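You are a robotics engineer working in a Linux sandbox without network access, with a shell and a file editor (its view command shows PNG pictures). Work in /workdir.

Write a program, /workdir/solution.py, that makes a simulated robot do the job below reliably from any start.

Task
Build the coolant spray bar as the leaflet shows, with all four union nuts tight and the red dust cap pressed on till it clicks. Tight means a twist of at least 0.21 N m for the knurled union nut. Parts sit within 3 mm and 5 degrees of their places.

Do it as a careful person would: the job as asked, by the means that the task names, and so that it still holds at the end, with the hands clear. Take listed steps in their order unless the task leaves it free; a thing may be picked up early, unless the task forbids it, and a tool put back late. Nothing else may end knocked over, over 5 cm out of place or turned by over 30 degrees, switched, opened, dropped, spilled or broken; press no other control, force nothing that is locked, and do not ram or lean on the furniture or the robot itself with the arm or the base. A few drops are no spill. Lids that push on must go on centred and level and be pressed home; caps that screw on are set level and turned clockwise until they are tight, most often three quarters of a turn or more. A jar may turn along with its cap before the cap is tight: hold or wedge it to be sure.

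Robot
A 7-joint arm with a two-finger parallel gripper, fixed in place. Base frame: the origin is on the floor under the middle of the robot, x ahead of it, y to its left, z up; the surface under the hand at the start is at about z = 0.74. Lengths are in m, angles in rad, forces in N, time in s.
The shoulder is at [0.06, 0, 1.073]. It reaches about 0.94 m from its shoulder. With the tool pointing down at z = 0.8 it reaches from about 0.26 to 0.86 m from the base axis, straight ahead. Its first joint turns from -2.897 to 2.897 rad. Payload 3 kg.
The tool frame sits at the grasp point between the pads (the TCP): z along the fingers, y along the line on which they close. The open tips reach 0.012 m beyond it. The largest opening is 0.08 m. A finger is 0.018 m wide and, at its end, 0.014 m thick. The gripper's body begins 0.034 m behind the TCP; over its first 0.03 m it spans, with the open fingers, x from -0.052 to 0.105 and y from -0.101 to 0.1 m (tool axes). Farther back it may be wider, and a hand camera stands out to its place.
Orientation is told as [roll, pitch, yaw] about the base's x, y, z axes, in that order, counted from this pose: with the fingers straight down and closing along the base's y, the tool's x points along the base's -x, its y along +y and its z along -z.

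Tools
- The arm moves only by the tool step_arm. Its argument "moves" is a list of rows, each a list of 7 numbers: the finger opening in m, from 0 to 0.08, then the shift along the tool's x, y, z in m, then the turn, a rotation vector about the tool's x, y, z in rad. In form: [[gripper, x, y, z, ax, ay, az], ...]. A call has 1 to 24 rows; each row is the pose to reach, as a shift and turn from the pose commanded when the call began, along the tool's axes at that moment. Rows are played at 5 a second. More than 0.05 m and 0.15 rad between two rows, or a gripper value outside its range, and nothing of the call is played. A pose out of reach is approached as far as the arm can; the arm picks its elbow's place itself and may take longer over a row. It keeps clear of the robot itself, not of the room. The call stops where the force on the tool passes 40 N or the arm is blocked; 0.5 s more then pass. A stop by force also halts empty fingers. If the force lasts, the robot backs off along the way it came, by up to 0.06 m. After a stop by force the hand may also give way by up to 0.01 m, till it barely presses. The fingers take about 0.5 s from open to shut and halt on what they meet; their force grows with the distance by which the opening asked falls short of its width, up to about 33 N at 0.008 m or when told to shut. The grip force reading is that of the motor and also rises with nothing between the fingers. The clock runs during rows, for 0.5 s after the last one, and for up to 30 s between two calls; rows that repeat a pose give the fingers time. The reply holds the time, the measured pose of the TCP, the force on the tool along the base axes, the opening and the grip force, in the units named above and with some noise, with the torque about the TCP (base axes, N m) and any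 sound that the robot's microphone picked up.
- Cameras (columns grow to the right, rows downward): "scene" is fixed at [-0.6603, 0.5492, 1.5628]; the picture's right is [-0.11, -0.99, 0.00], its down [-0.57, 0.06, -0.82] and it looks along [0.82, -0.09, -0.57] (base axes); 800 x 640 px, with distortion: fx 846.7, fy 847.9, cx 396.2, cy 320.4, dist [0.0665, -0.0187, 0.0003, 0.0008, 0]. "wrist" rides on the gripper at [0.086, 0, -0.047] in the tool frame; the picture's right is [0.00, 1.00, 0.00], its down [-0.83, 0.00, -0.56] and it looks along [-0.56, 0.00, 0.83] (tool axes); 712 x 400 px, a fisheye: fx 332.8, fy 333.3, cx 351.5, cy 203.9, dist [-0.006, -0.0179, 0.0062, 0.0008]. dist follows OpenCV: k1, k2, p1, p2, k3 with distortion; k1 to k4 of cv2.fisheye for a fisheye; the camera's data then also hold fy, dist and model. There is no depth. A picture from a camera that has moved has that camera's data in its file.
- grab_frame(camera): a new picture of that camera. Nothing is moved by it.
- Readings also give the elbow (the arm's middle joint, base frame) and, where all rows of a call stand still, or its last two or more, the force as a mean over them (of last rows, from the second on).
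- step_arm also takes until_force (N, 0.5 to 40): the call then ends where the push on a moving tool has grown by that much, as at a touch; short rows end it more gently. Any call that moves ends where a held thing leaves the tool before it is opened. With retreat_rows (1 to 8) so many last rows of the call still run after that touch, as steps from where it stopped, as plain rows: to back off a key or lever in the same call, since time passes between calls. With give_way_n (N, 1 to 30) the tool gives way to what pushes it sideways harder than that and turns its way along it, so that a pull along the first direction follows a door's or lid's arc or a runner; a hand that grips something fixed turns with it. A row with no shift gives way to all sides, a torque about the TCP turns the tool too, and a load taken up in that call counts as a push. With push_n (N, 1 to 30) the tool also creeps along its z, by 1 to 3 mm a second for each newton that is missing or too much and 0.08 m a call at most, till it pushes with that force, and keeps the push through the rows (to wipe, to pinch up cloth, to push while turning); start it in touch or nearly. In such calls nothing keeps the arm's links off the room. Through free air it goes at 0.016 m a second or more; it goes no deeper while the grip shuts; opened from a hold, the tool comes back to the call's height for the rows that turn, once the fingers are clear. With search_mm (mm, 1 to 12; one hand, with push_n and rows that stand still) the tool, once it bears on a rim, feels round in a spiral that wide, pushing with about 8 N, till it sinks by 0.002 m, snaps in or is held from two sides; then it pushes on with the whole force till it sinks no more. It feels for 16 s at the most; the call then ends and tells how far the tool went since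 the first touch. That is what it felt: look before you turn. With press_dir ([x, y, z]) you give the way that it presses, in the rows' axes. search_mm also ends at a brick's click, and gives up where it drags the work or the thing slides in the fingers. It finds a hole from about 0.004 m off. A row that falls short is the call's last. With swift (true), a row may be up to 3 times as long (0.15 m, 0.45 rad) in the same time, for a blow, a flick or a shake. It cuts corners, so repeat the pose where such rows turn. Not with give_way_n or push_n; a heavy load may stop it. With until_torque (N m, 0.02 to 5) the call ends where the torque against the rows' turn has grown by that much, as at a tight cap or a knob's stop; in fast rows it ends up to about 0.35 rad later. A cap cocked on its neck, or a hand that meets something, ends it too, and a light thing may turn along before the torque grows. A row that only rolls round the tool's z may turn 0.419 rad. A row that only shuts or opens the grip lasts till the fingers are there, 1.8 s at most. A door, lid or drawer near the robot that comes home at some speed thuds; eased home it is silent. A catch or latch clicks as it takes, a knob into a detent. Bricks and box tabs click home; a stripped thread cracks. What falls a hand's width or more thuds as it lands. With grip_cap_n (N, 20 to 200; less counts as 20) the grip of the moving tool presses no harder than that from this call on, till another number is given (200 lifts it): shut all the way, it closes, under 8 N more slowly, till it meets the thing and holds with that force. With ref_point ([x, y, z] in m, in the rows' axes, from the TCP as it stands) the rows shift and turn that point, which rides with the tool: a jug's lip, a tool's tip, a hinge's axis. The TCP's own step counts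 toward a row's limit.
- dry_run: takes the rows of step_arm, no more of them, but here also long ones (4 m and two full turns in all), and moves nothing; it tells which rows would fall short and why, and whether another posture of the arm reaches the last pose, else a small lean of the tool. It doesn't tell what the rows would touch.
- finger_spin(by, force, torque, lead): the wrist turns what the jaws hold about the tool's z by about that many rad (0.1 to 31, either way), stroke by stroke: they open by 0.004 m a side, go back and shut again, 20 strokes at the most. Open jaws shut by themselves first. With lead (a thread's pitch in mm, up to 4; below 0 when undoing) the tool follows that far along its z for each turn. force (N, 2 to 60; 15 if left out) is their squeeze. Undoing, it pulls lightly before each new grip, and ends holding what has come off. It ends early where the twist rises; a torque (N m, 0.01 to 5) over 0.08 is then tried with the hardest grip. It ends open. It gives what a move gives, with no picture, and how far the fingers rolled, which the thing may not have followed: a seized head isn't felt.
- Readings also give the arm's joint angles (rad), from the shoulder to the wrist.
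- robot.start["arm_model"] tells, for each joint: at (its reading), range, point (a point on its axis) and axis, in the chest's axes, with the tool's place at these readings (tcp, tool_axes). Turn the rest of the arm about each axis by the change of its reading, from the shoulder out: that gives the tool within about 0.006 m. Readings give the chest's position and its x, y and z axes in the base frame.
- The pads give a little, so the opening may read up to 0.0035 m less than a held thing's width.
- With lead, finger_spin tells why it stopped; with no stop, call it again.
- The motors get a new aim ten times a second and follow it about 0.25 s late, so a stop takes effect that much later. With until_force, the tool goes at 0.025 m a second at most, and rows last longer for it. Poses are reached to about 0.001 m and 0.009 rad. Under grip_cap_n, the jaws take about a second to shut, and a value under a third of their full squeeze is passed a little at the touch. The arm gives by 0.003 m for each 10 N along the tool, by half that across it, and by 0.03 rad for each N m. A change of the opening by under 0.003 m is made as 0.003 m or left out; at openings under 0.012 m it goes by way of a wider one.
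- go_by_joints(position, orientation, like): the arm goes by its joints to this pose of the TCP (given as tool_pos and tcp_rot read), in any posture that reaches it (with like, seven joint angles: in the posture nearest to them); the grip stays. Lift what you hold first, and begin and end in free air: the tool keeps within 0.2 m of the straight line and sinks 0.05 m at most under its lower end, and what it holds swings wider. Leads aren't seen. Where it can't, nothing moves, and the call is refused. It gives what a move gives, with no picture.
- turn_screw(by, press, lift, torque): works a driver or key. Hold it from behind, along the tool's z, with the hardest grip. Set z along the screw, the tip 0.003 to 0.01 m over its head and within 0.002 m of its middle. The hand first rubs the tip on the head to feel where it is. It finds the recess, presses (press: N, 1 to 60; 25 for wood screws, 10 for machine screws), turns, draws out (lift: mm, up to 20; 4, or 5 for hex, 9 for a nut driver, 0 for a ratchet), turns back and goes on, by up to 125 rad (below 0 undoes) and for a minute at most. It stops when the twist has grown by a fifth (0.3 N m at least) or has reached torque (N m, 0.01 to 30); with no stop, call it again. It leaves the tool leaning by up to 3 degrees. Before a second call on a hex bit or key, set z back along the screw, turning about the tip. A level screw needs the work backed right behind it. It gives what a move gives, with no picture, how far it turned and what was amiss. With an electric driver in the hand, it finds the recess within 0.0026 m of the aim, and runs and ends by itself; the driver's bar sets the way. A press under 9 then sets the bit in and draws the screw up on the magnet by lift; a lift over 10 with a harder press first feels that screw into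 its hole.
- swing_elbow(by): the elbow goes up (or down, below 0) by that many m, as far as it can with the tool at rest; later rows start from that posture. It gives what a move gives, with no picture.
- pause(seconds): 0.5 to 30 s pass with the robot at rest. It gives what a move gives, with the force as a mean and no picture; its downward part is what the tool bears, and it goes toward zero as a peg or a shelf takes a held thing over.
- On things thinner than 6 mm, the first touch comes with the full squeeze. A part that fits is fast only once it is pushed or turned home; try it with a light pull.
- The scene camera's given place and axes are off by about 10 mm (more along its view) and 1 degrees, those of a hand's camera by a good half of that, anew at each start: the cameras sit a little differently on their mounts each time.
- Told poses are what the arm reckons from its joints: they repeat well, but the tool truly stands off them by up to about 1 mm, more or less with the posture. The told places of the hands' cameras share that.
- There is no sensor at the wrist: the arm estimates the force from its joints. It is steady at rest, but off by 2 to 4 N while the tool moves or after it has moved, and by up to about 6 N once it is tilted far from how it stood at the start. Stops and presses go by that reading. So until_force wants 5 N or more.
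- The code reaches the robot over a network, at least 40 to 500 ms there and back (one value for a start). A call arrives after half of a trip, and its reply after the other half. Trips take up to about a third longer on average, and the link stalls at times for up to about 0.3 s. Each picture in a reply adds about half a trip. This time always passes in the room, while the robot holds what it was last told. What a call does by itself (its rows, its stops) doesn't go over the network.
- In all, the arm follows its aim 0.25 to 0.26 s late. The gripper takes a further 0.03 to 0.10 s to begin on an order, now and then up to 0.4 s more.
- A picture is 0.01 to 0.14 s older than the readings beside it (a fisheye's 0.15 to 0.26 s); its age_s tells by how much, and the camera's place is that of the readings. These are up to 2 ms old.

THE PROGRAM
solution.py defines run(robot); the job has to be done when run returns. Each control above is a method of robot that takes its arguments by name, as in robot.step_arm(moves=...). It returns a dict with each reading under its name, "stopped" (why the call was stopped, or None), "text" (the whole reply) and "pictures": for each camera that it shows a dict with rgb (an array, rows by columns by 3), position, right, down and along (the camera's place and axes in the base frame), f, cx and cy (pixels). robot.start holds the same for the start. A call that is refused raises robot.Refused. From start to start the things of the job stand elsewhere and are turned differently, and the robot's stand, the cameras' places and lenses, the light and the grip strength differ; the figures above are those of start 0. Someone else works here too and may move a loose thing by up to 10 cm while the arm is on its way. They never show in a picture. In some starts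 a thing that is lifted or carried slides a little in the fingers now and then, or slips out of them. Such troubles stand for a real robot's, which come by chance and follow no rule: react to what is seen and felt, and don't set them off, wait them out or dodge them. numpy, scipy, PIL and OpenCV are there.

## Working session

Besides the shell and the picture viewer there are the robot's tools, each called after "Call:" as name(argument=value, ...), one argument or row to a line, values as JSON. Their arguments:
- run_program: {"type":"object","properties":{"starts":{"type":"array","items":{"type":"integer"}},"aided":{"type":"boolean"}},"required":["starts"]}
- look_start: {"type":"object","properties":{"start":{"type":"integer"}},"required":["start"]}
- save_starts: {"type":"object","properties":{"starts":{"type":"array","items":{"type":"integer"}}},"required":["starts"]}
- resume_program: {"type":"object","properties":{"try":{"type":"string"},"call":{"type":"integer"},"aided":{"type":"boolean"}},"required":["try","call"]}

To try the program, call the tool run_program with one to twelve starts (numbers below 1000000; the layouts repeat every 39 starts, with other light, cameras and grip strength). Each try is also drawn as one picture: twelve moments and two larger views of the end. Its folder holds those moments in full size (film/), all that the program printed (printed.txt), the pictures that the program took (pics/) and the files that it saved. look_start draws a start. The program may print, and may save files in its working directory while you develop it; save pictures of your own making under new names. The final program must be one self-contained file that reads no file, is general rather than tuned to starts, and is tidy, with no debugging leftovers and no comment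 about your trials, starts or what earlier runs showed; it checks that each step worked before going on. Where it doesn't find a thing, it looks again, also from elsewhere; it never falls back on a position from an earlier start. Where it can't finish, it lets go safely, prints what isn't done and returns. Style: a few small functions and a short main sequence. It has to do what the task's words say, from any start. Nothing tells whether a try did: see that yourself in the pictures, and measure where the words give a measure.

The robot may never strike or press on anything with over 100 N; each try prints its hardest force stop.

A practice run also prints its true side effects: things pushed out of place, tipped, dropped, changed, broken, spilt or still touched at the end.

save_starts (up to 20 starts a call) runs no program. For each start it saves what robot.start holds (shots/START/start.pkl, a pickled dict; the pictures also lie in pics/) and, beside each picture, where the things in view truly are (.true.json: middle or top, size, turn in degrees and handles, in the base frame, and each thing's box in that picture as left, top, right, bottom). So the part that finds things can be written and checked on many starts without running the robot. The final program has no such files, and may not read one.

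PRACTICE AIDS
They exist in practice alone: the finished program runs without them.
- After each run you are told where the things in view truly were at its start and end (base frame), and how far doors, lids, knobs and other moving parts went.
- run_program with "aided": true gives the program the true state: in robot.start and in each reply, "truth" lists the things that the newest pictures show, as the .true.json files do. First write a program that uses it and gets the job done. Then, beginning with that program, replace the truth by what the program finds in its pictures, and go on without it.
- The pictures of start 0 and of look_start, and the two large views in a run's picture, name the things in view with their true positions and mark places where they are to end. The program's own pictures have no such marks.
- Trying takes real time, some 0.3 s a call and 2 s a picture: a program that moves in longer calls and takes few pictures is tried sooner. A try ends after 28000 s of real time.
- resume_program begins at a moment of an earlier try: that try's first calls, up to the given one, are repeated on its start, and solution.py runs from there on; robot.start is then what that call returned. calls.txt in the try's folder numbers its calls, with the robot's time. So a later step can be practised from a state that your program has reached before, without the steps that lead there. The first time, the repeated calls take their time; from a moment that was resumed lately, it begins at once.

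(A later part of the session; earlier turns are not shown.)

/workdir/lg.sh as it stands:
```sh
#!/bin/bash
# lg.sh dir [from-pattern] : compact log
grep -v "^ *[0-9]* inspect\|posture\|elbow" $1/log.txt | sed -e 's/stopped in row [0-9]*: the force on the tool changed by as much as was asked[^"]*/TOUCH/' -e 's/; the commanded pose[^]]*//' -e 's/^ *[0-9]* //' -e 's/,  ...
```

```bash
cd /workdir && cat src/j_steps.py src/k_main.py
```

```text
# ---------------------------------------------------------------- handling a part

def above(arm, stance, opening):
    """The stance lifted till the hand and its load are over all that may lie loose."""
    return raised(stance, max(0.02, -headroom(stance[None], opening, [arm.held.cloud] if arm.held else [])[0]))


def refit(view, part):
    """The resting part, moved a little to where the view shows it."""
    tilt, azimuth = np.arccos(np.clip(part.axis[2], -1, 1)), np.arctan2(part.axis[1], part.axis[0])

    def pose_of(x):
        return rest_pose(part.kind, part.floor - part.sunk, *x, tilt)

    place = align([view], part.outline, pose_of, [*part.middle[:2], azimuth], [MM, MM, 0.05], (6, 4, 3, 2))
    return weigh([view], Part(part.kind, pose_of(place), part.sunk))


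def find_in_hand(view, held):
    """The held part, in the tool frame, as the view shows it; it may have slid down or turned between the pads.

    One view tells little about distance and lean, so the simplest change that explains the picture is preferred."""
    known = held_pose(hold_of(held.pose) * [1, 0, 1, 1])
    pivot = to_world(known, UP * np.clip(to_local(known, 0.003 * UP)[2], *WAIST[held.kind]))
    across, down = unit(np.cross([0, 1, 0], pivot - CAMERA[0])), unit(-view.tool[1][2] * [1, 0, 1])
    down = down if abs(down @ across) > 0.35 else across

    def moved(way, slide, aside, lean):
        pose = compose((pivot + slide * way + [0, aside, 0], about(1, lean)), (known[0] - pivot, known[1]))
        return Part(held.kind, compose(view.tool, pose))

    def fit(way, start, give=0.002):
        x = align([view], held.outline, lambda x: moved(way, *x).pose, start, [MM, 0.3 * MM, give], (4, 3, 2, 2))
        return weigh([view], moved(way, *x))

    def likeliest(leans, count):
        starts = grid(np.arange(-3, 15) * MM, [0], np.radians(leans))
        return sorted(starts, key=lambda x: best_shift([view], moved(down, *x), np.zeros((1, 3)))[0])[-count:]

    fits = [(0, moved(across, 0, 0, 0))] + [(part.evidence, part) for part in [fit(across, np.zeros(3))]]
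    fits += [(0.8 * part.evidence - 2, part) for part in (fit(down, x) for x in likeliest([0], 3))]
    if max(part.fit for _, part in fits) < 0.36:
        turned = (fit(down, x, 0.1) for x in likeliest(range(-56, 57, 7), 4))
        fits += [(0.5 * part.evidence - 2, part) for part in turned]
    best = max(fits, key=lambda entry: entry[0])[1]
    return Part(held.kind, relative(view.tool, best.pose), fit=best.fit)


def pick(arm, bench, move):
    """Checks that the part is still there, takes it and lifts it."""
    part, arm.opening = move.part, WIDE_OPEN
    travel(arm, bench, above(arm, move.pick, WIDE_OPEN))
    arm.lift_elbow()
    seen = refit(arm.look().without([other.cloud for other in bench.loose if other is not part]), part)
    bench.loose.remove(part)
    if seen.fit < 0.2 or np.linalg.norm(seen.middle - part.middle) > 0.004:
        inspect(arm, bench, part.middle[:2])
        raise Trouble(f"the {part.kind} is not where it was")
    stance = stance_of(*compose(seen.pose, relative(rest_like(part, seen), (move.pick[:3], attitude(move.pick[3:])))))
    stance[5] = move.pick[5] + (stance[5] - move.pick[5] + np.pi) % (2 * np.pi) - np.pi
    arm.grip(move.width + PLAY)
    top = raised(stance, arm.stance[2] - stance[2])
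    arm.settle(top, 0.0006)
    arm.lower(stance[2] + 0.008, 9, 0.004)
    if arm.lower(stance[2], 7) < 0.002:
        arm.grip(0.0)
    if arm.opening or not (0.005 if move.floor else move.width - 0.0025) < arm.width < move.width + 0.0025:
        arm.grip(move.width + PLAY)
        arm.shift(UP * (top[2] - arm.stance[2]))
        inspect(arm, bench, part.middle[:2])
        raise Trouble(f"the fingers missed the {part.kind}")
    arm.held = Part(part.kind, relative(arm.pose, seen.pose))
    if arm.shift(0.02 * UP, 0.005):
        raise Trouble(f"the {part.kind} did not come up")


def rest_like(part, other):
    """The part's pose, spun about its axis to be most like the other's."""
    spin = other.pose[1].T @ part.pose[1]
    return part.pose[0], part.pose[1] @ about(2, -np.arctan2(spin[1, 0] - spin[0, 1], spin[0, 0] + spin[1, 1]))


def put_down(arm, bench, stance, floor):
    """Lowers the held part to the floor under the stance and lets go of it."""
    top = above(arm, stance, arm.width)
    travel(arm, bench, top)
    spot = to_world(arm.pose, arm.held.middle)[:2]
    height = arm.stance[2] - (headroom(arm.stance[None], arm.width, [arm.held.cloud])[0] + LOOSE_TOP - floor) + 0.0007
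    arm.lower(height + 0.008, 9, 0.004)
    arm.lower(height, 6)
    let_go(arm, top[2] - height)
    inspect(arm, bench, spot)


def let_go(arm, lift):
    arm.grip(arm.width + PLAY)
    arm.held = None
    arm.shift(UP * lift, 0.008)
    arm.opening = WIDE_OPEN


def locate_port(view, bench, port):
    """How far this view puts the port from its noted place; the arm's reckoning is a little off in every posture."""
    view = view.without([part.cloud for part in bench.fitted])

    def pose_of(x):
        return bench.bar[0] + x[:3], about(2, x[3]) @ bench.bar[1]

    pose = pose_of(align([view], bar_outline, pose_of, np.zeros(4), [0.3 * MM] * 3 + [0.002], (6, 4, 3, 2)))
    hits = edge_hits([view], bar_outline, pose)
    if hits.sum() < 0.2 * len(hits):
        raise BarMoved("the bar is not where it was")
    return to_world(pose, PORTS[port]) - to_world(bench.bar, PORTS[port])


def locate_seated(view, part, shift, spread):
    """How far the view puts the seated part from its noted place, or None if it does not show it there."""
    def pose_of(x):
        return part.pose[0] + x, part.pose[1]

    found = align([view], part.outline, pose_of, shift, np.multiply(spread, MM), (5, 3, 2, 2))
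    fit = weigh([view], Part(part.kind, pose_of(found), part.sunk)).fit
    return found if fit > 0.33 and np.linalg.norm(found - shift) < 0.002 else None


def is_seated(arm, bench, part, port):
    """Whether the part sits at the port: by a look from where the hand is, or else from other sides."""
    views = []
    for _ in range(3):
        near = np.linalg.norm(arm.pose[0] - part.middle) < 0.08 and not views
        views.append(arm.look() if near else look_at(arm, bench, part.middle, 0.14, views))
        if locate_seated(views[-1], part, locate_port(views[-1], bench, port), (0.4, 0.4, 1)) is not None:
            return True
    return False


def find_perched(arm, bench, kind, port):
    """Looks for a part that has missed its seat, or jumped from it, and is still on top of the port."""
    seat = seated(bench, kind, port)
    views = look_round(arm, bench, seat.middle, 0.14)
    floors = seat.pose[0][2] + np.arange(0, ENTRY[kind] - SEAT[kind] + MM, 0.004)
    parts = [identify(views, [kind], seat.middle[:2], floors, leaning) for leaning in (False, True)]
    bench.loose += sorted((part for part in parts if part.fit > 0.33), key=lambda part: part.evidence)[-1:]


def take_aim(arm, bench, port):
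    """The stance that seats the held part, from a look at it and at the port."""
    view, kind = arm.look(), arm.held.kind
    held = arm.held = find_in_hand(view, arm.held)
    view = view.without([to_world(arm.pose, held.cloud)])
    shift = locate_port(view, bench, port)
    if kind in ("nut", "cap"):
        found = locate_seated(view, bench.stacks[port][1], shift, (0.4, 0.4, 0.05))
        shift = shift if found is None else found
    stance = stances_for(seated(bench, kind, port).pose[0] + shift, [arm.stance[5]], 0, hold_of(held.pose))[0]
    stance[5] = arm.stance[5]
    if room_for(arm, bench, raised(stance, 0.002)[None], arm.width + PLAY, bench.stacks[port])[0][0] < 0:
        raise Trouble(f"the {kind} has slid too far in the fingers")
    return stance


def insert(arm, bench, move, port):
    """Brings the held part over the port and lowers it to its seat, feeling for the hole where it has to."""
    kind = move.part.kind
    depth = ENTRY["cap" if (kind, port) == ("nut", 0) else kind] - SEAT[kind]
    travel(arm, bench, raised(move.place, depth + 0.014))
    arm.lift_elbow()
    for _ in range(3):
        seat = take_aim(arm, bench, port)
        hover, before = raised(seat, depth + 0.007), arm.stance
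        arm.settle(hover, 0.00035)
        if np.linalg.norm((hover - before) * [1, 1, 0, 0.03, 0.03, 0]) < 0.002:
            break
    height = seat[2] + (0.006 if kind == "cap" else 0.0005)
    left = arm.lower(height, 6)
    if left > 0.0018:
        arm.play(np.zeros((3, 3)), push_n=6, search_mm=3.5, press_dir=(-UP @ arm.pose[1]).tolist())
        left = arm.lower(height, 6)
    if left > 0.0018:
        raise Trouble(f"the {kind} does not go in")
    let_go(arm, 0.035)


def hover_upright(arm, bench, port, stance):
    """Goes over the stance at the port and corrects it by a look."""
    travel(arm, bench, raised(stance, 0.035))
    arm.lift_elbow()
    stance[:2] += locate_port(arm.look(), bench, port)[:2]
    arm.settle(raised(stance, 0.035), 0.0005)


def spin_range(arm, bench, port):
    """The stance at the nut from which the hand has most room to turn clockwise, and how far it may turn."""
    step, top = np.radians(5), to_world(bench.bar, PORTS[port])
    stances = stances_for(top + UP * 0.0165, np.arange(72) * step, 0, np.zeros(4))
    stances = stances[np.argsort(-stances[:, 5])]
    costs = strain(arm, bench, stances, WIDTH["nut"], bench.stacks[port])
    costs += np.cos(stances[:, 5] - place_of(bench.bar)[2] + np.pi / 2) ** 2
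    for count in (22, 16, 10):
        sums = np.lib.stride_tricks.sliding_window_view(costs, count + 1).sum(1)
        if np.isfinite(sums.min()):
            return stances[sums.argmin()], count * step
    raise Trouble("there is no room to turn the nut")


def wind(arm, yaw, **guards):
    """Turns the hand clockwise to the yaw, following the thread; tells whether a rise in the twist ended it."""
    angles = np.linspace(0, yaw - arm.stance[5], 16)[1:, None]
    stopped = arm.play(angles * UP * 0.0003, angles * UP, **guards)
    if stopped and "torque" not in stopped:
        raise Trouble("the hand was stopped while turning the nut")
    return bool(stopped)


def stroke(arm, start, sweep):
    """Turns the nut with the hardest grip and goes back open; tells whether the twist passed the mark for tight."""
    arm.settle(start, 0.0007)
    arm.grip(0.0)
    tight = wind(arm, start[5] - sweep, until_torque=1.1 * NUT_TORQUE)
    if tight:
        wind(arm, start[5] - sweep)
    arm.grip(WIDTH["nut"] + PLAY)
    arm.follow(rows_through([arm.stance, start])[1:])
    return tight


def tighten(arm, bench, kind, port):
    """Runs the nut down, and turns on for a good while after the twist has passed the mark."""
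    arm.opening, strokes = WIDTH["nut"] + PLAY, []
    start, sweep = spin_range(arm, bench, port)
    hover_upright(arm, bench, port, start)
    if arm.lower(start[2], 8, 0.003) > 0.002:
        raise Trouble("the fingers cannot get round the nut")
    while sum(strokes) * sweep < 17 and len(strokes) * sweep < 60:
        strokes.append(stroke(arm, start, sweep))
    let_go(arm, 0.04)
    nut = seated(bench, kind, port, THREAD)
    if sum(strokes[-8:]) < 3 or not is_seated(arm, bench, nut, port):
        raise Trouble("the nut does not get tight")
    bench.stacks[port][2] = nut


def press(arm, bench, kind, port):
    """Presses on the cap with the closed fingertips, harder and harder, and listens for the click."""
    arm.opening, cap = 0.0, bench.stacks[port][-1]
    stances = stances_for(cap.pose[0] + UP * (cap.shape.height + FINGERTIP), ALL_ROUND, 0, np.zeros(4))
    stance = stances[strain(arm, bench, stances, 0.0, bench.stacks[port]).argmin()]
    hover_upright(arm, bench, port, stance)
    arm.lower(stance[2] + 0.003, 6)
    for _ in range(20):
        if arm.shift(-0.0015 * UP, 0.0003) or arm.reply["contact_force"][2] > (12 if arm.clicked else 28):
            break
    arm.shift(UP * 0.06, 0.008)
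    arm.grip(WIDE_OPEN)
    if not (arm.clicked and is_seated(arm, bench, cap, port)):
        raise Trouble("the cap does not click")


def berth_for(bench, home):
    """The pose near home, with a free way to it, that brings the bar's ports well within reach; the least move."""
    rim, options = box_skin(-PLATE_SIZE * [500, 500, -1000], PLATE_SIZE * [500, 500, 1000], 8), []
    for length, aside, spin in grid([0.015, 0.025, 0.035, 0.044], np.radians([0, -20, 20, -40, 40]), np.radians([0, -12, 12, -24, 24])):
        pose = home[0] - about(2, bearing_of(home[0]) + aside)[:, 0] * length, about(2, spin) @ home[1]
        way = np.array([to_world((bench.bar[0] + share * (pose[0] - bench.bar[0]), about(2, share * spin) @ home[1]), rim)
                        for share in (0.33, 0.67, 1)])
        crowding = 0.008 - bench.gaps(way, ["bar"], 0.008).min()
        beyond = max(reach_of(to_world(pose, PORTS)).max() - 0.775, 0)
        options.append((10 * beyond + 30 * crowding + length + 0.1 * abs(spin), pose))
    return min(options, key=lambda option: option[0])[1]


def drag_bar(arm, bench, berth):
    """Takes the bar by its middle and slides it to the berth."""
    arm.opening = 0.06
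    stances = stances_for(bench.bar[0] + UP * 0.032, place_of(bench.bar)[2] + np.array([0, np.pi]), 0, np.zeros(4))
    gap, joint_room = room_for(arm, bench, stances, arm.opening)
    if gap.max() < 0.002:
        raise Trouble("there is no room to take hold of the bar")
    stance = stances[np.argmax(joint_room * (gap >= 0.002))]
    travel(arm, bench, raised(stance, 0.06))
    arm.settle(raised(stance, 0.06), 0.001)
    if arm.lower(stance[2], 9, 0.004) < 0.003:
        arm.grip(0.0)
        shares = np.linspace(0, 1, 17)[1:, None]
        twist = Rotation.from_matrix(berth[1] @ bench.bar[1].T).as_rotvec()
        arm.play(shares * (berth[0] - bench.bar[0]) * [1, 1, 0] + 0.003 * UP, shares * twist)
        arm.lower(stance[2] - 0.001, 6)
        bench.move_bar(berth)
    let_go(arm, 0.07)

# ---------------------------------------------------------------- the job

def place(arm, bench, kind, port):
    """Seats a part of the kind at the port, after any moves that this needs first."""
    arm.clicked = False
    if kind == "nut" and not is_seated(arm, bench, bench.stacks[port][-1], port):
        raise Trouble(f"the {bench.stacks[port][-1].kind} does not stand upright")
    for _ in range(4):
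        take_stock(arm, bench, [kind])
        move = next(filter(None, moves_towards(arm, bench, kind, port)), None)
        if not move:
            bench.loose = [part for part in bench.loose if part.kind != kind]
            break
        pick(arm, bench, move)
        if move.floor:
            put_down(arm, bench, move.place, move.floor)
            continue
        insert(arm, bench, move, port)
        bench.stacks[port].append(seated(bench, kind, port))
        if not is_seated(arm, bench, bench.stacks[port][-1], port):
            raise Trouble(f"the {kind} is not seated")
        return
    raise Trouble(f"there is no {kind} that can be taken")


def prepare(arm, bench, *_):
    """Finds everything, and draws the bar nearer if a port is out of reach."""
    survey(arm, bench)
    take_stock(arm, bench, WIDTH)
    bench.home = bench.home or bench.bar
    for _ in range(2):
        if reach_of(to_world(bench.bar, PORTS)).max() > 0.792 and not any(bench.stacks):
            drag_bar(arm, bench, berth_for(bench, bench.home))
            survey(arm, bench)


STEPS = ([(prepare, "body", 0), (place, "valve", 0)] + [(place, "strainer", port) for port in (1, 2, 3)]
         + [(place, "tail", 0)] + [(place, "jet", port) for port in (1, 2, 3)]
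         + [(action, "nut", port) for action in (place, tighten) for port in range(4)]
         + [(place, "cap", 0), (press, "cap", 0)])


def steps_left(bench):
    return [step for step in STEPS if step not in bench.done]


def back_off(arm, bench):
    """Lifts the hand and lays down whatever is in the fingers."""
    if not arm.held and arm.opening < arm.width - 0.003:
        arm.grip(min(arm.width + PLAY, WIDE_OPEN))
    arm.shift(UP * max(0.88 - arm.stance[2], 0.01), 0.008)
    if arm.held and arm.width > 0.005:
        floor, x, y = next(free_spots(bench, arm.stance[:2]))
        stances = stances_for([x, y, floor + 0.02], ALL_ROUND, 0, np.zeros(4))
        put_down(arm, bench, stances[strain(arm, bench, stances, arm.width).argmin()], floor)
    arm.held, arm.opening = None, WIDE_OPEN


def review(arm, bench, port):
    """Notes which of the port's parts are really in place, from the top down."""
    stack = bench.stacks[port]
    captive = 3 * ((place, "nut", port) in bench.done)
    while True:
        for kind in STACKS[port][len(stack):][:1]:
            if is_missing(bench, kind):
                find_perched(arm, bench, kind, port)
        if len(stack) <= captive or bench.perched(port) or is_seated(arm, bench, stack[-1], port):
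            break
        bench.done.discard((place, stack.pop().kind, port))
    bench.done |= {(place, part.kind, port) for part in stack}


def work(arm, bench):
    """Does the steps in their order; a step that goes wrong is tried again, a few times."""
    failures, upset = Counter(), None
    while steps_left(bench) and max(failures.values(), default=0) < 6:
        action, kind, port = step = steps_left(bench)[0]
        try:
            if upset is not None:
                back_off(arm, bench)
                if action is not prepare:
                    review(arm, bench, upset)
                upset = None
            else:
                action(arm, bench, kind, port)
                bench.done.add(step)
        except (Trouble, arm.robot.Refused) as trouble:
            print(f"port {port + 1}: {trouble}")
            failures[step] += 1
            upset = port
            if isinstance(trouble, BarMoved):
                bench.done.discard(STEPS[0])


def run(robot):
    arm, bench = Arm(robot), Bench()
    work(arm, bench)
    with suppress(Trouble, robot.Refused):
        back_off(arm, bench)
    arm.opening = WIDE_OPEN
    arm.shift(UP * 0.08)
    for action, kind, port in steps_left(bench):
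        print(f"not done: {action.__name__} the {kind} (port {port + 1})")
```

```bash
cd /workdir && cat devhook.py devhook2.py devhook3.py dev.py sub.py pics.py; ls runs | tail -20; ls tmp | head -100; df -h /workdir | tail -1
```

```text
# ===== dev hook =====
import json as _json, time as _time
np.set_printoptions(precision=4,suppress=True,linewidth=200)
_LOG=open('log.txt','w'); _VJ=open('views.jsonl','w'); TAG=['']; _T0=_time.time()
def log(*x): print('%5.0f'%(_time.time()-_T0),*x,file=_LOG,flush=True)
_look=Arm.look
def _look2(self):
    self.read(self.robot.pause(seconds=0.5))
    r=self.robot.grab_frame(camera="wrist"); self.truth=r.get('truth')
    _VJ.write(_json.dumps(dict(tag=TAG[0],p=self.pose[0].tolist(),R=self.pose[1].tolist(),w=self.width,mount=list(self.mount),truth=r.get('truth')))+'\n'); _VJ.flush()
    return View(r["pictures"]["wrist"], self.pose, self.width, self.mount)
Arm.look=_look2
_follow=Arm.follow
def _follow2(self,stances,**kw):
    _follow(self,stances,**kw)
    q,room=self.kinematics.solve(stances[-1:]); e=(self.pose[0]-stances[-1,:3])*1e3
    if abs(q[0]-self.joints).max()>.9 or abs(e).max()>3: log('  posture',len(stances),stances[-1].round(2),'err',e.round(1),'q',self.joints.round(2),'plan',q[0].round(2))
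Arm.follow=_follow2
_le=Arm.lift_elbow
def _le2(self):
    q=self.joints.copy(); p=self.pose[0].copy(); t=self.reply['time_s']; _le(self)
    if (q!=self.joints).any(): log('  elbow',q.round(2),self.joints.round(2),((self.pose[0]-p)*1e3).round(1),round(self.reply['time_s']-t,1))
Arm.lift_elbow=_le2
import pickle, traceback
KIND={'white check valve':'valve','steel hose tail':'tail','blue strainer':'strainer','brass spray jet':'jet','knurled union nut':'nut','red dust cap':'cap'}
def tiltof(p): return round(float(np.degrees(np.arccos(np.clip(p.axis[2],-1,1)))))
def show(p): return '%s %s t%d f%.2f'%(p.kind,(p.middle*1e3).round(1).tolist(),tiltof(p),p.fit)
def brief(arm):
    r=arm.reply; extra=[l[:150] for l in r['text'].split('\n') if l and not l.startswith(('time_s','tool_pos','tcp_rot','contact_f','wrist_t','grip_','joint','elbow','chest','truth','stops so','mean force'))]
    return f"t{r['time_s']} {r['tool_pos']} F{r['contact_force']} w{r['grip_width']} {extra}"
def dump(bench,name='bench.pkl'):
    d=dict(bench.__dict__); d['loose']=[p.__dict__ for p in bench.loose]; d['stacks']=[[p.__dict__ for p in s] for s in bench.stacks]
    d['done']=[]
    pickle.dump(d,open(name,'wb'))
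def wrap(name,before=None,after=None,tag=None):
    f=globals()[name]
    def g(*a,**k):
        old=TAG[0]
        if tag: TAG[0]=tag(*a) if callable(tag) else tag
        if before: before(*a)
        try: r=f(*a,**k)
        except Exception as e:
            if not getattr(e,'_l',0): e._l=1; log('  !',name,repr(e)[:200])
            raise
        finally: TAG[0]=old
        if after: after(r,*a)
        return r
    globals()[name]=g
wrap('find_bar',tag='first'); wrap('survey',tag='pan'); wrap('search_bench',tag='mid',before=lambda *a:log('search'),after=lambda r,arm,b,*a:dump(b))
wrap('study_bar',tag='cal',after=lambda r,arm,b,v:log('bar',place_of(b.bar),(arm.mount*1e3).round(1)))
wrap('inspect',tag=lambda arm,b,c:'i %.4f %.4f'%tuple(c),after=lambda r,arm,b,c:log('inspect',c,[show(p) for p in b.loose if np.linalg.norm(p.middle[:2]-c)<.055]))
_travel=travel
def travel(arm,bench,goal):
    try: _travel(arm,bench,goal)
    except Trouble: log('  ! travel',arm.stance.round(4).tolist(),goal.round(4).tolist(),arm.opening); dump(bench,'fail.pkl'); raise
def _tr(arm,kind,near):
    T=[t for t in (getattr(arm,'truth',None) or []) if KIND.get(t['name'])==kind]
    if not T: return ''
    t=min(T,key=lambda t:np.linalg.norm(np.subtract(t['centre'],near))); return ' TRUE %s t%s'%((np.array(t['centre'])*1e3).round(1).tolist(),t['tilt'])
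_ARM=[None]
def mm(x): return (np.array(x)*1e3).round(1).tolist()
wrap('pick',tag='pick',before=lambda arm,b,m:log('PICK',show(m.part),'->',m.floor or 'port','w%.1f'%(m.width*1e3),'pitch',np.degrees([m.pick[4],m.place[4]]).round(),'t',arm.reply['time_s']),after=lambda r,arm,*a:log('  picked',mm(arm.held.pose[0]),round(np.degrees(hold_of(arm.held.pose)[3])),brief(arm)))
wrap('refit',after=lambda r,v,p:log('  refit',show(r),_tr(_ARM[0],r.kind,r.middle)))
wrap('find_in_hand',after=lambda r,v,h:log('  inhand',mm(r.pose[0]),np.degrees(hold_of(r.pose)[3]).round(1),'f%.2f'%r.fit,mm(to_world(v.tool,r.middle)),_tr(_ARM[0],r.kind,to_world(v.tool,r.middle))))
wrap('locate_port',after=lambda r,v,b,p:log('  port',mm(r)))
_LW=[None]; wrap('weigh',after=lambda r,*a:_LW.__setitem__(0,r))
wrap('locate_seated',after=lambda r,v,p,sh,*a:log('  seated',p.kind,'NO' if r is None else '',mm(_LW[0].pose[0]-p.pose[0]-sh),'f%.2f'%_LW[0].fit,_tr(_ARM[0],p.kind,p.middle)))
_TW=[]; wrap('stroke',after=lambda r,*a:_TW.append(int(r)))
wrap('spin_range',after=lambda r,*a:log('  spin',r[0].round(3),round(r[1],2)))
wrap('let_go',before=lambda *a:(_TW and log('  twists',_TW),_TW.clear()))
wrap('berth_for',after=lambda r,b,h:log('berth',place_of(h),place_of(r),reach_of(to_world(r,PORTS))))
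wrap('take_aim',tag='aim',after=lambda r,arm,*a:log('  aim',mm(r[:3]),np.degrees(r[3:]).round(1)))
wrap('find_perched',tag='perch',after=lambda r,arm,b,k,p:log('PERCH',k,[show(x) for x in b.perched(p)],'last f%.2f'%_LW[0].fit,_tr(arm,k,seated(b,k,p).middle)))
for _n in ('insert','is_seated','tighten','press','put_down','back_off','review','drag_bar'): wrap(_n,tag=_n,before=lambda arm,*a,n=_n:log(n.upper(),arm.reply['time_s']),after=lambda r,arm,*a,n=_n:log('  done',n,r))
_lower=Arm.lower
def _lower2(self,h,f,*a):
    r=_lower(self,h,f,*a); log('  lower %.4f left %.1f'%(h,r*1e3),brief(self)); return r
Arm.lower=_lower2
_read=Arm.read
def _read2(self,reply):
    r=_read(self,reply); _ARM[0]=self; t=reply.get('text','')
    if any(k in t for k in ('rolled','felt','sank','slid','left the')) or (r and 'touch' not in r and 'grown' not in r and 'torque grew' not in r and 'changed by as much' not in r): log('  >',brief(self))
    return r
Arm.read=_read2

import zlib as _zlib, base64 as _b64
CK=None; MAXT=3800; MAXTROUBLE=7; _NT=[0]
class Abort(BaseException): pass
class Proxy:
    def __init__(s,r,n=0): s._r=r; s.n=n
    def __getattr__(s,k):
        v=getattr(s._r,k)
        if k in('start','Refused') or not callable(v): return v
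        def f(*a,**kw):
            s.n+=1; r=v(*a,**kw)
            if 'heard' in r.get('text',''): log('  HEARD',s.n,k,[l for l in r['text'].split('\n') if 'heard' in l],[x for x in r if 'hear' in x or 'sound' in x])
            if r.get('time_s',0)>MAXT: raise Abort('time')
            return r
        return f
def _pd(p): return None if p is None else dict(p.__dict__)
def checkpoint(arm,bench,what=''):
    d=dict(bench.__dict__); d['loose']=[_pd(p) for p in bench.loose]; d['stacks']=[[_pd(p) for p in s] for s in bench.stacks]
    d['done']=[STEPS.index(x) for x in bench.done]
    for k in('top','clutter'): d[k]=np.float16(d[k])
    a=dict(kin=arm.kinematics.__dict__,opening=arm.opening,mount=arm.mount,held=_pd(arm.held),n=arm.robot.n)
    open('ck_%d.bin'%arm.robot.n,'wb').write(_zlib.compress(pickle.dumps((d,a)))); log('CK',arm.robot.n,what)
def restore(robot):
    d,a=pickle.loads(_zlib.decompress(_b64.b64decode(CK))); b=Bench(); b.__dict__.update(d)
    b.loose=[Part(**p) for p in d['loose']]; b.stacks=[[Part(**p) for p in s] for s in d['stacks']]; b.done={STEPS[i] for i in d['done']}; b.top=np.float32(b.top); b.clutter=np.float32(b.clutter)
    arm=Arm.__new__(Arm); arm.robot=Proxy(robot,a['n']); arm.kinematics=Kinematics.__new__(Kinematics); arm.kinematics.__dict__.update(a['kin'])
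    arm.opening,arm.mount,arm.held=a['opening'],a['mount'],a['held'] and Part(**a['held']); arm.clicked=False; arm.read(dict(dict(stopped=None),**robot.start)); return arm,b
for _n in('place','tighten','press'): wrap(_n,before=lambda arm,b,k,p,n=_n:checkpoint(arm,b,(n,k,p)))
wrap('drag_bar',before=lambda arm,b,*a:checkpoint(arm,b,'drag'))
_names=[a.__name__ for a,_,_ in STEPS]
for _n in set(_names): globals()[_n].__name__=_n
STEPS=[(globals()[n],k,p) for n,(_,k,p) in zip(_names,STEPS)]
def _cnt(*a):
    _NT[0]+=1
    if _NT[0]>MAXTROUBLE: raise Abort('troubles')
wrap('review',before=_cnt)
_run=run
def main(robot):
    if CK: work(*restore(robot))
    else: _run(Proxy(robot))
def run(robot):
    try: main(robot)
    except Abort as e: print('ABORT',e)
    except Exception as e: log(traceback.format_exc()); print('CRASH',repr(e))
    log('end',_ARM[0].reply['time_s'])
import json,pickle,glob,os,sys,time
import numpy as np, cv2
np.set_printoptions(precision=4,suppress=True,linewidth=200)
for _f in sorted(glob.glob('/workdir/src/[a-y]_*.py')): exec(compile(open(_f).read(),_f,'exec'))
def loadpic(f):
    d=json.load(open(f[:-4]+'.json')); d['rgb']=cv2.imread(f)[...,::-1].copy(); return d
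def toolof(p):
    R=Rotation.from_matrix(np.array([p['right'],p['down'],p['along']]).T@CAMERA[1].T).as_matrix(); return np.array(p['position'])-R@CAMERA[0],R
def loadview(f,mount=np.zeros(6),opening=.08):
    p=loadpic(f); return View(p,toolof(p),opening,mount)
def loadrun(d,mount=None,tags=None):
    """views logged by devhook"""
    L=[json.loads(l) for l in open(d+'/views.jsonl')]; F=sorted(glob.glob(d+'/pics/*_wrist.png'),key=lambda f:int(os.path.basename(f).split('_')[0]))[1:]
    if mount is None: mount=np.array(L[-1]['mount'])
    out=[]
    for l,f in zip(L,F):
        if tags and l['tag'] not in tags: continue
        v=View(loadpic(f),(np.array(l['p']),np.array(l['R'])),l['w'],mount); v.tag=l['tag']; v.file=f; v.truth=l.get('truth'); out.append(v)
    return out
def draw(v,items,k=1,box=None):
    im=np.clip(v.image,0,255).astype(np.uint8); o=np.zeros(2)
    if box is not None:
        x,y,h=map(int,box); im=cv2.getRectSubPix(im,(2*h+1,2*h+1),(x,y)); o=np.array([x-h,y-h])
    im=cv2.resize(im,None,fx=k,fy=k,interpolation=cv2.INTER_CUBIC)
    for outline,pose,*col in items:
        P=outline(to_local(pose,v.pose[0]))[0]
        for q in v.project(to_world(pose,P)):
            if abs(q).max()<2000: cv2.circle(im,tuple(np.int32(((q-o+.5)*k-.5)*16)),12,col[0] if col else (255,0,255),-1,16,4)
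    return im
def tile(ims,cols,out='/workdir/tmp/c.png'):
    h=max(i.shape[0] for i in ims); w=max(i.shape[1] for i in ims)
    ims=[cv2.copyMakeBorder(i,0,h-i.shape[0],0,w-i.shape[1],0) for i in ims]
    while len(ims)%cols: ims.append(np.zeros_like(ims[0]))
    cv2.imwrite(out,np.vstack([np.hstack(ims[i:i+cols]) for i in range(0,len(ims),cols)])[...,::-1])
def label(im,t): cv2.putText(im,t,(3,14),0,.45,(255,255,0),1); return im
KIND={'white check valve':'valve','steel hose tail':'tail','blue strainer':'strainer','brass spray jet':'jet','knurled union nut':'nut','red dust cap':'cap'}
def truepart(t):
    k=KIND[t['name']]; tilt=np.radians(t['tilt']); az=np.radians(t['yaw']+90); c=t['centre']
    if t['tilt']==0: floor=t['foot_top_z'][0]
    else: floor=BENCH if c[2]<.76 else BENCH+.018
    sunk=STEM[k] if t['tilt']==0 and .742<floor<.757 else 0
    if sunk: floor=BENCH+.018-sunk
    return Part(k,rest_pose(k,floor,c[0],c[1],az,tilt),sunk),(floor,c[0],c[1],az,tilt)
def instances(runs):
    out=[]
    for d in runs:
        V=loadrun(d); s=int(d.split('start')[1])%39
        P=[t for t in json.load(open(f'/workdir/shots/{s}/pics/000_scene.true.json'))['things'] if t['size'][0]<.05]; P.sort(key=lambda t:-bearing_of(np.array(t['centre'])))
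        for i,t in enumerate(P):
            W=[v for v in V if v.tag=='p%d'%i]
            if len(W)==2 and any(u['name']==t['name'] and np.linalg.norm(np.subtract(u['centre'],t['centre']))<.003 for u in W[1].truth): out.append((t,W,d))
    return out
def loadbench(d):
    V=loadrun(d); b=Bench(); P=[v for v in V if v.tag=='pan']; C=[v for v in V if v.tag=='cal']
    s=int(d.split('start')[1])%39; B=json.load(open(f'/workdir/shots/{s}/pics/000_scene.true.json'))['things'][0]
    b.bar,m,q=calibrate(C,[[*B['centre'][:2],np.radians(B['yaw'])]],np.zeros(6))
    for v in V: v.set_mount(m)
    b.boards=[flat_pose(*f[0]) for f in find_boards(P)]; b.leaflet=flat_pose(*find_leaflet(P)[0]); b.top=find_bench_top(P)
    return b,V
def unpickle(d):
    D=pickle.load(open(d+'/bench.pkl','rb')); b=Bench(); b.__dict__.update(D); b.clutter=b.clutter if isinstance(b.clutter,np.ndarray) else Bench().clutter; b.loose=[Part(**p) for p in D['loose']]; b.stacks=[[Part(**p) for p in s] for s in D['stacks']]; return b
class FakeArm:
    def __init__(self,s=0):
        st=pickle.load(open(f'/workdir/shots/{s}/start.pkl','rb')); self.kinematics=Kinematics(st); self.opening=.08; self.stance=np.array([.45,.3,1,0,0,.6])
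def spotof(v): return np.array([float(x) for x in v.tag.split()[1:]])
def viewsof(d,nums):
    import pics as P
    out={}
    for l,f in P.pics(d):
        n=int(os.path.basename(f).split('_')[0])
        if n in nums or l['tag'] in nums:
            v=View(loadpic(f),(np.array(l['p']),np.array(l['R'])),l['w'],np.array(l['mount'])); v.tag=l['tag']; v.truth=l.get('truth'); v.mount=np.array(l['mount']); v.n=n; v.w=l['w']; out[n]=v
    return out
def loadck(f):
    import zlib
    d,a=pickle.loads(zlib.decompress(open(f,'rb').read())); b=Bench(); b.__dict__.update(d)
    mk=lambda p:Part(**{k:v for k,v in p.items() if k in Part.__dataclass_fields__})
    b.loose=[mk(p) for p in d['loose']]; b.stacks=[[mk(p) for p in s] for s in d['stacks']]; b.top=np.float32(b.top); b.clutter=np.float32(b.clutter); b.done=set()
    return b,a
def sub(f,a,b,n=1):
    f='/workdir/src/'+f if '/' not in f else f
    s=open(f).read(); assert a in s,(f,a); open(f,'w').write(s.replace(a,b,n))
import json,glob,os,sys
def pics(d):
    L=[json.loads(l) for l in open(d+'/views.jsonl')]; F=sorted(glob.glob(d+'/pics/*_wrist.png'),key=lambda f:int(os.path.basename(f).split('_')[0]))[-len(L):]
    return list(zip(L,F))
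if __name__=='__main__':
    print(' '.join('%s:%s'%(os.path.basename(f).split('_')[0],l['tag'][:5]) for l,f in pics(sys.argv[1]) if l['tag'] in sys.argv[2:]))
034_start13
035_start13
036_start13
037_start27
038_start27
039_start27
040_start27
041_start27
042_start0
042_start10
042_start11
042_start13
042_start14
042_start15
042_start16
042_start25
042_start3
042_start4
042_start5
042_start8
bargeo.py
bargeo2.py
bargeo3.py
c.png
ckdata.py
col.py
crop.py
d.png
e.png
fitport.py
fitprof.py
log.txt
m.png
m0.png
m12.png
m18.png
m6.png
mont.py
o.txt
o1.txt
o2.txt
ortho.py
src_v023
t1.py
t10.py
t11.py
t12.py
t13.py
t14.py
t15.py
t16.py
t17.py
t18.py
t19.py
t2.py
t20.py
t21.py
t22.py
t3.py
t4.py
t5.py
t6.py
t7.py
t8.py
t9.py
tab.py
tab2.py
views.jsonl
x1.py
x2.py
x3.py
x4.py
x5.py
x6.py
x7.py
x8.py
xlib.py
/dev/vda        252G  4.3G   77G   6% /
```

```bash
cd /workdir && W=200 ./lg.sh runs/042_start0 | head -150
```

```text
bar [0.4379 0.4481 1.4375] [  3.9   1.7   5.1 -12.   10.7   1.9]
search
CK 216 ('place','valve',0)
PICK valve [246.4,507.5,751.0] t0 f0.68 -> port w17.0 pitch [0. 0.] t 476.0
  refit valve [246.0,507.4,751.0] t0 f0.66  TRUE [245.0,507.0,751.0] t0
  lower 0.7740 left 0.6 t485.0 [0.246,0.508,0.7746] F[0.5,-0.1,1.1] w0.0254 []
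  lower 0.7660 left -0.3 t486.6 [0.2463,0.508,0.7657] F[-0.7,0.6,1.6] w0.0254 []
  picked [-0.4,0.7,25.7] 0 t489.0 [0.246,0.5074,0.7853] F[-2.1,0.8,1.9] w0.0172 []
INSERT 489.0
  inhand [-0.8,-0.3,24.9] -0.1 f0.59 [426.1,362.2,819.7]  TRUE [426.0,362.0,819.0] t1
  port [0.4,0.0,0.4]
  aim [427.4,360.6,804.7] [  0.   -0.1 180.3]
  lower 0.8052 left 10.6 t502.6 [0.427,0.3613,0.8158] F[-3.0,-2.9,4.2] w0.0172 ["TOUCH"]
  > t506.1 [0.4266,0.3604,0.8049] F[-1.3,-1.1,4.0] w0.0172 ['the tool went since the first touch: [-0.0003,-0.0008,-0.0108]','it sank and bears again,or is held from two sides]
  lower 0.8052 left -0.3 t506.1 [0.4266,0.3604,0.8049] F[-1.3,-1.1,4.0] w0.0172 ['the tool went since the first touch: [-0.0003,-0.0008,-0.0108]','it sank and bears again,or is held from two sides]
IS_SEATED 508.6
  port [0.5,0.0,0.5]
  seated valve  [0.1,-0.2,-0.1] f0.58  TRUE [425.0,361.0,790.0] t0
CK 240 ('place','strainer',1)
PICK strainer [82.4,670.9,751.0] t0 f0.60 -> port w17.0 pitch [-12. -12.] t 509.7
  refit strainer [82.2,671.0,751.0] t0 f0.65  TRUE [81.0,670.0,751.0] t0
  lower 0.7760 left -0.3 t521.9 [0.0776,0.6711,0.7757] F[-1.1,0.5,1.4] w0.0248 []
  lower 0.7680 left -0.2 t523.3 [0.0776,0.6713,0.7678] F[-0.5,-0.4,1.5] w0.0248 []
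  picked [10.3,0.2,26.3] -12 t525.8 [0.0776,0.6714,0.7886] F[-2.9,-0.2,0.2] w0.0168 []
INSERT 525.8
  inhand [10.0,-0.1,25.9] -12.2 f0.67 [434.0,423.4,817.3]  TRUE [433.0,424.0,817.0] t0
  port [0.5,-0.0,0.2]
  aim [431.1,423.1,807.0] [  0.  -12.2 194.8]
  lower 0.8075 left 11.0 t540.9 [0.4309,0.423,0.8185] F[-2.4,-0.3,2.3] w0.0168 ["TOUCH"]
  > t545.1 [0.4301,0.423,0.8068] F[-1.2,0.9,2.2] w0.0168 ['the tool went since the first touch: [-0.001,0.0,-0.0116]','it sank and bears again,or is held from two sides]
  lower 0.8075 left -0.7 t545.1 [0.4301,0.423,0.8068] F[-1.2,0.9,2.2] w0.0168 ['the tool went since the first touch: [-0.001,0.0,-0.0116]','it sank and bears again,or is held from two sides]
IS_SEATED 547.8
  port [0.0,0.0,0.3]
  seated strainer  [-0.1,0.0,0.1] f0.63  TRUE [434.0,424.0,790.0] t0
CK 265 ('place','strainer',2)
PICK jet [443.3,479.7,799.9] t102 f0.34 -> 0.74 w18.0 pitch [0. 0.] t 548.8
  refit jet [443.0,478.4,799.9] t102 f0.13  TRUE [389.0,588.0,747.0] t102
  ! pick Trouble('the jet is not where it was')
BACK_OFF 568.4
  done back_off None
REVIEW 582.3
  done review None
CK 276 ('place','strainer',2)
PICK strainer [302.3,507.8,751.0] t0 f0.75 -> port w17.0 pitch [0. 0.] t 582.3
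  refit strainer [302.6,507.8,751.0] t0 f0.61  TRUE [301.0,508.0,751.0] t0
  lower 0.7740 left 0.5 t590.4 [0.3018,0.5076,0.7745] F[-1.0,0.5,2.4] w0.0254 []
  lower 0.7660 left 0.0 t592.0 [0.3014,0.5081,0.766] F[-0.8,-1.0,2.6] w0.0254 []
  picked [-1.1,0.3,26.0] 0 t594.5 [0.302,0.5076,0.7856] F[-2.1,0.2,2.1] w0.0172 []
INSERT 594.5
  inhand [-1.6,-0.3,25.1] 0.1 f0.62 [443.9,479.4,818.0]  TRUE [442.0,479.0,818.0] t2
  port [-0.0,0.1,0.2]
  aim [440.5,480.2,804.7] [ 0.   0.1 -0.4]
  lower 0.8052 left 0.4 t607.3 [0.4411,0.4802,0.8056] F[0.1,3.3,2.0] w0.0172 []
IS_SEATED 610.0
  port [0.2,-0.2,0.0]
  seated strainer  [-0.1,0.0,0.1] f0.60  TRUE [441.0,480.0,790.0] t0
CK 298 ('place','strainer',3)
PICK strainer [198.0,543.1,751.0] t0 f0.58 -> port w17.0 pitch [-8. -8.] t 611.1
  refit strainer [198.2,543.1,751.0] t0 f0.72  TRUE [197.0,543.0,751.0] t0
  lower 0.7755 left 0.0 t622.6 [0.2034,0.5432,0.7755] F[0.2,1.5,3.6] w0.0251 []
  lower 0.7675 left -0.1 t624.2 [0.2034,0.5434,0.7674] F[-0.5,-0.4,3.3] w0.0251 []
  picked [9.0,-0.3,26.3] -8 t626.5 [0.2034,0.5432,0.7875] F[-0.6,0.3,1.3] w0.0168 []
INSERT 626.5
  inhand [8.7,-0.1,25.8] -8.1 f0.78 [449.6,536.3,818.3]  TRUE [448.0,536.0,818.0] t0
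  port [0.3,-0.1,0.2]
  aim [451.0,540.0,806.3] [ 0.  -8.1 75.2]
  lower 0.8068 left 0.1 t641.5 [0.4511,0.5399,0.8069] F[1.5,3.8,2.2] w0.0168 []
IS_SEATED 644.2
  port [-0.0,-0.1,-0.0]
  seated strainer  [-0.0,-0.0,0.1] f0.66  TRUE [448.0,535.0,790.0] t0
CK 322 ('place','tail',0)
PICK tail [259.8,725.3,775.5] t0 f0.58 -> port w11.0 pitch [0. 0.] t 645.2
  refit tail [259.8,726.1,775.5] t0 f0.72  TRUE [258.0,725.0,776.0] t0
  lower 0.7890 left 0.5 t654.4 [0.26,0.7259,0.7895] F[-0.4,0.4,2.1] w0.0191 []
  lower 0.7810 left -0.4 t655.9 [0.2601,0.7258,0.7806] F[-1.1,0.9,1.9] w0.0191 []
  picked [-0.3,0.4,26.3] 0 t658.4 [0.2598,0.7256,0.8009] F[-0.4,0.7,-1.0] w0.0112 []
INSERT 658.4
  inhand [-0.5,-0.1,25.9] 0.2 f0.29 [426.4,361.5,837.8]  TRUE [425.0,360.0,838.0] t0
  port [0.4,-0.1,0.0]
  aim [426.3,360.4,823.3] [ 0.   0.2 74.8]
  lower 0.8238 left -0.3 t671.6 [0.4266,0.3601,0.8235] F[-1.2,0.9,2.9] w0.0112 []
IS_SEATED 674.1
  port [0.4,0.0,0.1]
  seated tail  [-0.0,0.1,0.3] f0.56  TRUE [425.0,360.0,819.0] t0
CK 345 ('place','jet',1)
PICK jet [122.0,627.9,752.2] t0 f0.63 -> port w11.0 pitch [ 0. -0.] t 675.2
  refit jet [122.2,628.4,752.2] t0 f0.68  TRUE [121.0,627.0,752.0] t0
  lower 0.7690 left 0.4 t687.2 [0.1226,0.6284,0.7694] F[-1.5,-1.4,3.1] w0.0191 []
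  lower 0.7610 left -0.3 t688.8 [0.1226,0.6286,0.7607] F[-0.7,-0.8,1.6] w0.0191 []
  picked [0.3,0.3,20.7] 0 t691.3 [0.122,0.6281,0.7803] F[-1.0,0.9,2.5] w0.0112 []
INSERT 691.3
  inhand [0.0,-0.1,20.3] 0.2 f0.38 [434.5,423.5,829.4]  TRUE [433.0,423.0,829.0] t1
  port [0.2,-0.2,-0.0]
  aim [434.8,424.2,817.6] [ 0.   0.2 74.8]
  lower 0.8181 left 0.5 t704.3 [0.4347,0.4241,0.8186] F[-1.4,1.3,2.8] w0.0112 []
IS_SEATED 707.0
  port [0.3,0.1,0.0]
  seated jet NO [-0.0,-0.2,-1.7] f0.00  TRUE [422.0,387.0,786.0] t102
  port [0.4,0.0,0.1]
  seated jet NO [0.2,-0.0,-2.1] f0.00  TRUE [422.0,387.0,786.0] t102
  port [-0.1,0.2,0.0]
  seated jet NO [0.3,0.1,-1.9] f0.00  TRUE [422.0,387.0,786.0] t102
  done is_seated False
  ! place Trouble('the jet is not seated')
BACK_OFF 720.4
  done back_off None
REVIEW 721.5
IS_SEATED 721.5
  port [-0.2,0.1,0.1]
  seated jet NO [0.2,0.2,-2.0] f0.00  TRUE [422.0,387.0,786.0] t102
  port [0.5,-0.0,0.2]
  seated jet NO [-0.0,-0.1,-0.7] f0.00  TRUE [422.0,387.0,786.0] t102
  port [0.3,-0.3,0.2]
  seated jet NO [-0.1,-0.2,-1.9] f0.00  TRUE [422.0,387.0,786.0] t102
  done is_seated False
IS_SEATED 733.7
  port [0.1,-0.3,0.1]
  seated strainer  [0.1,-0.1,0.3] f0.74  TRUE [434.0,424.0,790.0] t0
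  done review None
CK 387 ('place','jet',1)
PICK jet [166.9,589.1,747.6] t102 f0.61 -> port w11.0 pitch [-28.  74.] t 736.5
  refit jet [167.1,589.2,747.6] t102 f0.70  TRUE [166.0,588.0,747.0] t102
  lower 0.7638 left -0.0 t752.2 [0.1607,0.583,0.7638] F[-0.3,1.3,3.3] w0.0191 []
  lower 0.7558 left 0.1 t753.5 [0.1606,0.5828,0.7559] F[-0.8,0.5,3.9] w0.0191 []
  picked [-15.9,-0.1,14.9] 74 t756.0 [0.1609,0.5826,0.7754] F[0.1,1.0,2.8] w0.0106 []
INSERT 756.0
  inhand [-16.3,0.0,14.4] 73.9 f0.43 [435.4,423.7,827.2]  TRUE [434.0,424.0,827.0] t0
  port [0.1,0.0,-0.2]
  aim [444.1,424.2,816.7] [ 0.  73.9 -0.8]
  lower 0.8172 left 0.1 t766.8 [0.4444,0.424,0.8173] F[0.5,-0.1,0.4] w0.0106 []
IS_SEATED 769.3
  port [0.2,-0.1,-0.2]
  seated jet  [-0.0,-0.3,-0.8] f0.82  TRUE [434.0,424.0,810.0] t0
CK 409 ('place','jet',2)
PICK jet [390.0,588.1,747.6] t102 f0.59 -> 0.758 w11.0 pitch [8. 8.] t 770.4
  refit jet [390.6,588.0,747.6] t102 f0.58  TRUE [389.0,588.0,747.0] t102
  lower 0.7626 left 0.3 t786.7 [0.3961,0.5831,0.7629] F[-0.6,0.7,0.4] w0.0188 []
  lower 0.7546 left -0.3 t788.3 [0.3961,0.5829,0.7543] F[-0.4,1.5,3.2] w0.0188 []
  picked [18.7,-0.1,6.6] -94 t790.8 [0.3961,0.583,0.775] F[-2.2,2.2,1.9] w0.0109 []
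PUT_DOWN 790.8
  lower 0.7808 left 0.5 t801.8 [0.3178,0.6217,0.7813] F[-1.9,-1.0,1.3] w0.0109 []
  lower 0.7728 left -0.4 t803.3 [0.3175,0.6216,0.7724] F[-0.4,-0.2,-0.4] w0.0109 []
  done put_down None
PICK jet [323.7,617.1,765.6] t102 f0.62 -> port w11.0 pitch [ 48. -54.] t 816.6
  refit jet [323.4,617.0,765.6] t102 f0.59  TRUE [322.0,617.0,765.0] t102
  lower 0.7818 left 0.5 t830.3 [0.3145,0.6244,0.7823] F[-0.9,-1.2,1.5] w0.0191 []
  lower 0.7738 left -0.3 t831.9 [0.3142,0.6244,0.7735] F[0.4,-1.2,3.3] w0.0191 []
  picked [12.0,0.2,21.0] -54 t834.6 [0.3146,0.6244,0.7939] F[-0.5,0.0,-1.4] w0.0106 []
INSERT 834.6
  inhand [11.9,0.1,20.8] -54.0 f0.61 [442.8,479.7,826.8]  TRUE [442.0,480.0,826.0] t1
```

```bash
cd /workdir && W=170 ./lg.sh runs/042_start0 | tail -n +150 | grep -v "  port \|  lower\|BACK_OFF\|done " | head -120
```

```text
  inhand [11.9,0.1,20.8] -54.0 f0.61 [442.8,479.7,826.8]  TRUE [442.0,480.0,826.0] t1
  aim [451.8,477.3,819.1] [  0.  -54.  164.9]
IS_SEATED 853.7
  seated jet  [0.0,0.2,0.8] f0.60  TRUE [441.0,480.0,810.0] t0
CK 457 ('place','jet',3)
PICK jet [448.7,534.2,791.5] t44 f0.46 -> 0.758 w22.1 pitch [9. 9.] t 854.8
  refit jet [448.5,534.8,791.5] t44 f0.00  TRUE [441.0,480.0,810.0] t0
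  ! pick Trouble('the jet is not where it was')
REVIEW 882.3
IS_SEATED 882.3
  seated strainer  [-0.1,-0.1,0.1] f0.72  TRUE [448.0,535.0,790.0] t0
CK 472 ('place','jet',3)
PICK jet [435.9,424.9,790.7] t45 f0.41 -> 0.74 w23.0 pitch [9. 9.] t 886.4
  refit jet [436.3,424.2,790.7] t45 f0.19  TRUE [434.0,424.0,810.0] t0
  ! pick Trouble('the jet is not where it was')
REVIEW 917.3
IS_SEATED 917.3
  seated strainer  [-0.0,-0.1,0.3] f0.64  TRUE [448.0,535.0,790.0] t0
CK 486 ('place','jet',3)
  ! place Trouble('there is no jet that can be taken')
REVIEW 928.5
PERCH jet [] last f0.00  TRUE [441.0,480.0,810.0] t0
IS_SEATED 938.9
  seated strainer  [-0.1,-0.1,0.2] f0.67  TRUE [448.0,535.0,790.0] t0
CK 497 ('place','jet',3)
search
  ! place Trouble('there is no jet that can be taken')
REVIEW 1236.9
PERCH jet [] last f0.00  TRUE [441.0,480.0,810.0] t0
IS_SEATED 1248.1
  seated strainer  [-0.2,-0.2,0.2] f0.67  TRUE [448.0,535.0,790.0] t0
CK 616 ('place','jet',3)
search
PICK jet [455.5,535.1,786.5] t0 f0.29 -> 0.758 w18.0 pitch [0. 0.] t 1428.3
  refit jet [455.6,535.4,786.5] t0 f0.14  TRUE [433.0,424.0,810.0] t0
  ! pick Trouble('the jet is not where it was')
REVIEW 1465.8
IS_SEATED 1465.8
  seated strainer  [-0.1,0.1,0.4] f0.66  TRUE [448.0,535.0,790.0] t0
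CK 714 ('place','jet',3)
  ! place Trouble('there is no jet that can be taken')
end 1478.0
```

```bash
cd /workdir && python3 pics.py runs/042_start0 mid is_seated perch | cut -c1-1500; grep -n "inspect" runs/042_start0/log.txt | tail -30 | cut -c1-220
```

```text
071:mid 074:mid 078:mid 081:mid 086:mid 089:mid 093:mid 096:mid 100:mid 103:mid 277:is_se 303:is_se 338:is_se 363:is_se 387:is_se 411:is_se 415:is_se 418:is_se 421:is_se 424:is_se 428:is_se 431:is_se 453:is_se 503:is_se 519:is_se 534:is_se 538:perch 542:perch 545:is_se 548:mid 551:mid 554:mid 557:mid 560:mid 564:mid 567:mid 570:mid 573:mid 576:mid 579:mid 582:mid 585:mid 590:mid 662:perch 666:perch 669:is_se 673:mid 676:mid 679:mid 682:mid 686:mid 689:mid 692:mid 695:mid 698:mid 701:mid 704:mid 707:mid 710:mid 713:mid 770:is_se
18:  709 inspect [0.44  0.476] ['jet [440.7, 482.9, 799.9] t102 f0.28', 'jet [435.9, 424.9, 790.7] t45 f0.41']
19:  777 inspect [0.48 0.56] []
21:  855 inspect [0.448 0.532] ['jet [443.3, 479.7, 799.9] t102 f0.34']
22:  928 inspect [0.436 0.568] ['jet [390.0, 588.1, 747.6] t102 f0.59', 'jet [448.6, 536.2, 785.9] t102 f0.31']
23:  949 inspect [0.304 0.512] ['strainer [302.7, 508.0, 751.0] t0 f0.61']
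24:  969 inspect [0.248 0.516] ['strainer [302.3, 507.8, 751.0] t0 f0.75', 'valve [246.4, 507.5, 751.0] t0 f0.68']
25:  984 inspect [0.26 0.72] ['tail [259.8, 725.3, 775.5] t0 f0.58']
26:  998 inspect [0.2   0.552] ['jet [166.9, 589.1, 747.6] t102 f0.61', 'strainer [198.0, 543.1, 751.0] t0 f0.58']
27: 1012 inspect [0.124 0.628] ['jet [122.0, 627.9, 752.2] t0 f0.63']
28: 1025 inspect [0.08  0.676] ['strainer [82.4, 670.9, 751.0] t0 f0.60']
68: 1174 inspect [0.4433 0.4797] ['jet [448.7, 534.2, 791.5] t44 f0.46']
187: 1445 inspect [0.3234 0.617 ] ['jet [323.7, 617.1, 765.6] t102 f0.62']
208: 1534 inspect [0.4487 0.5342] []
222: 1585 inspect [0.4359 0.4249] ['jet [422.9, 387.4, 785.9] t102 f0.55']
246: 1733 inspect [0.408 0.408] ['jet [422.7, 387.4, 785.9] t102 f0.55']
247: 1776 inspect [0.476 0.488] ['strainer [449.4, 534.4, 790.4] t0 f0.30']
248: 1815 inspect [0.468 0.424] []
250: 1836 inspect [0.392 0.344] ['jet [423.3, 387.6, 785.9] t102 f0.50']
252: 1859 inspect [0.484 0.556] []
254: 1895 inspect [0.416 0.472] []
256: 1925 inspect [0.46  0.376] ['jet [422.7, 387.5, 785.9] t102 f0.53']
257: 1960 inspect [0.424 0.54 ] []
259: 1982 inspect [0.436 0.332] []
274: 2087 inspect [0.472 0.508] []
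275: 2102 inspect [0.484 0.552] ['jet [455.5, 535.1, 786.5] t0 f0.29']
276: 2116 inspect [0.42  0.384] ['jet [422.9, 387.6, 785.9] t102 f0.58']
277: 2138 inspect [0.464 0.428] []
278: 2169 inspect [0.456 0.392] []
279: 2196 inspect [0.456 0.356] ['jet [423.1, 387.3, 785.9] t102 f0.50']
282: 2230 inspect [0.4555 0.5351] ['strainer [449.0, 535.4, 790.4] t0 f0.45']
```

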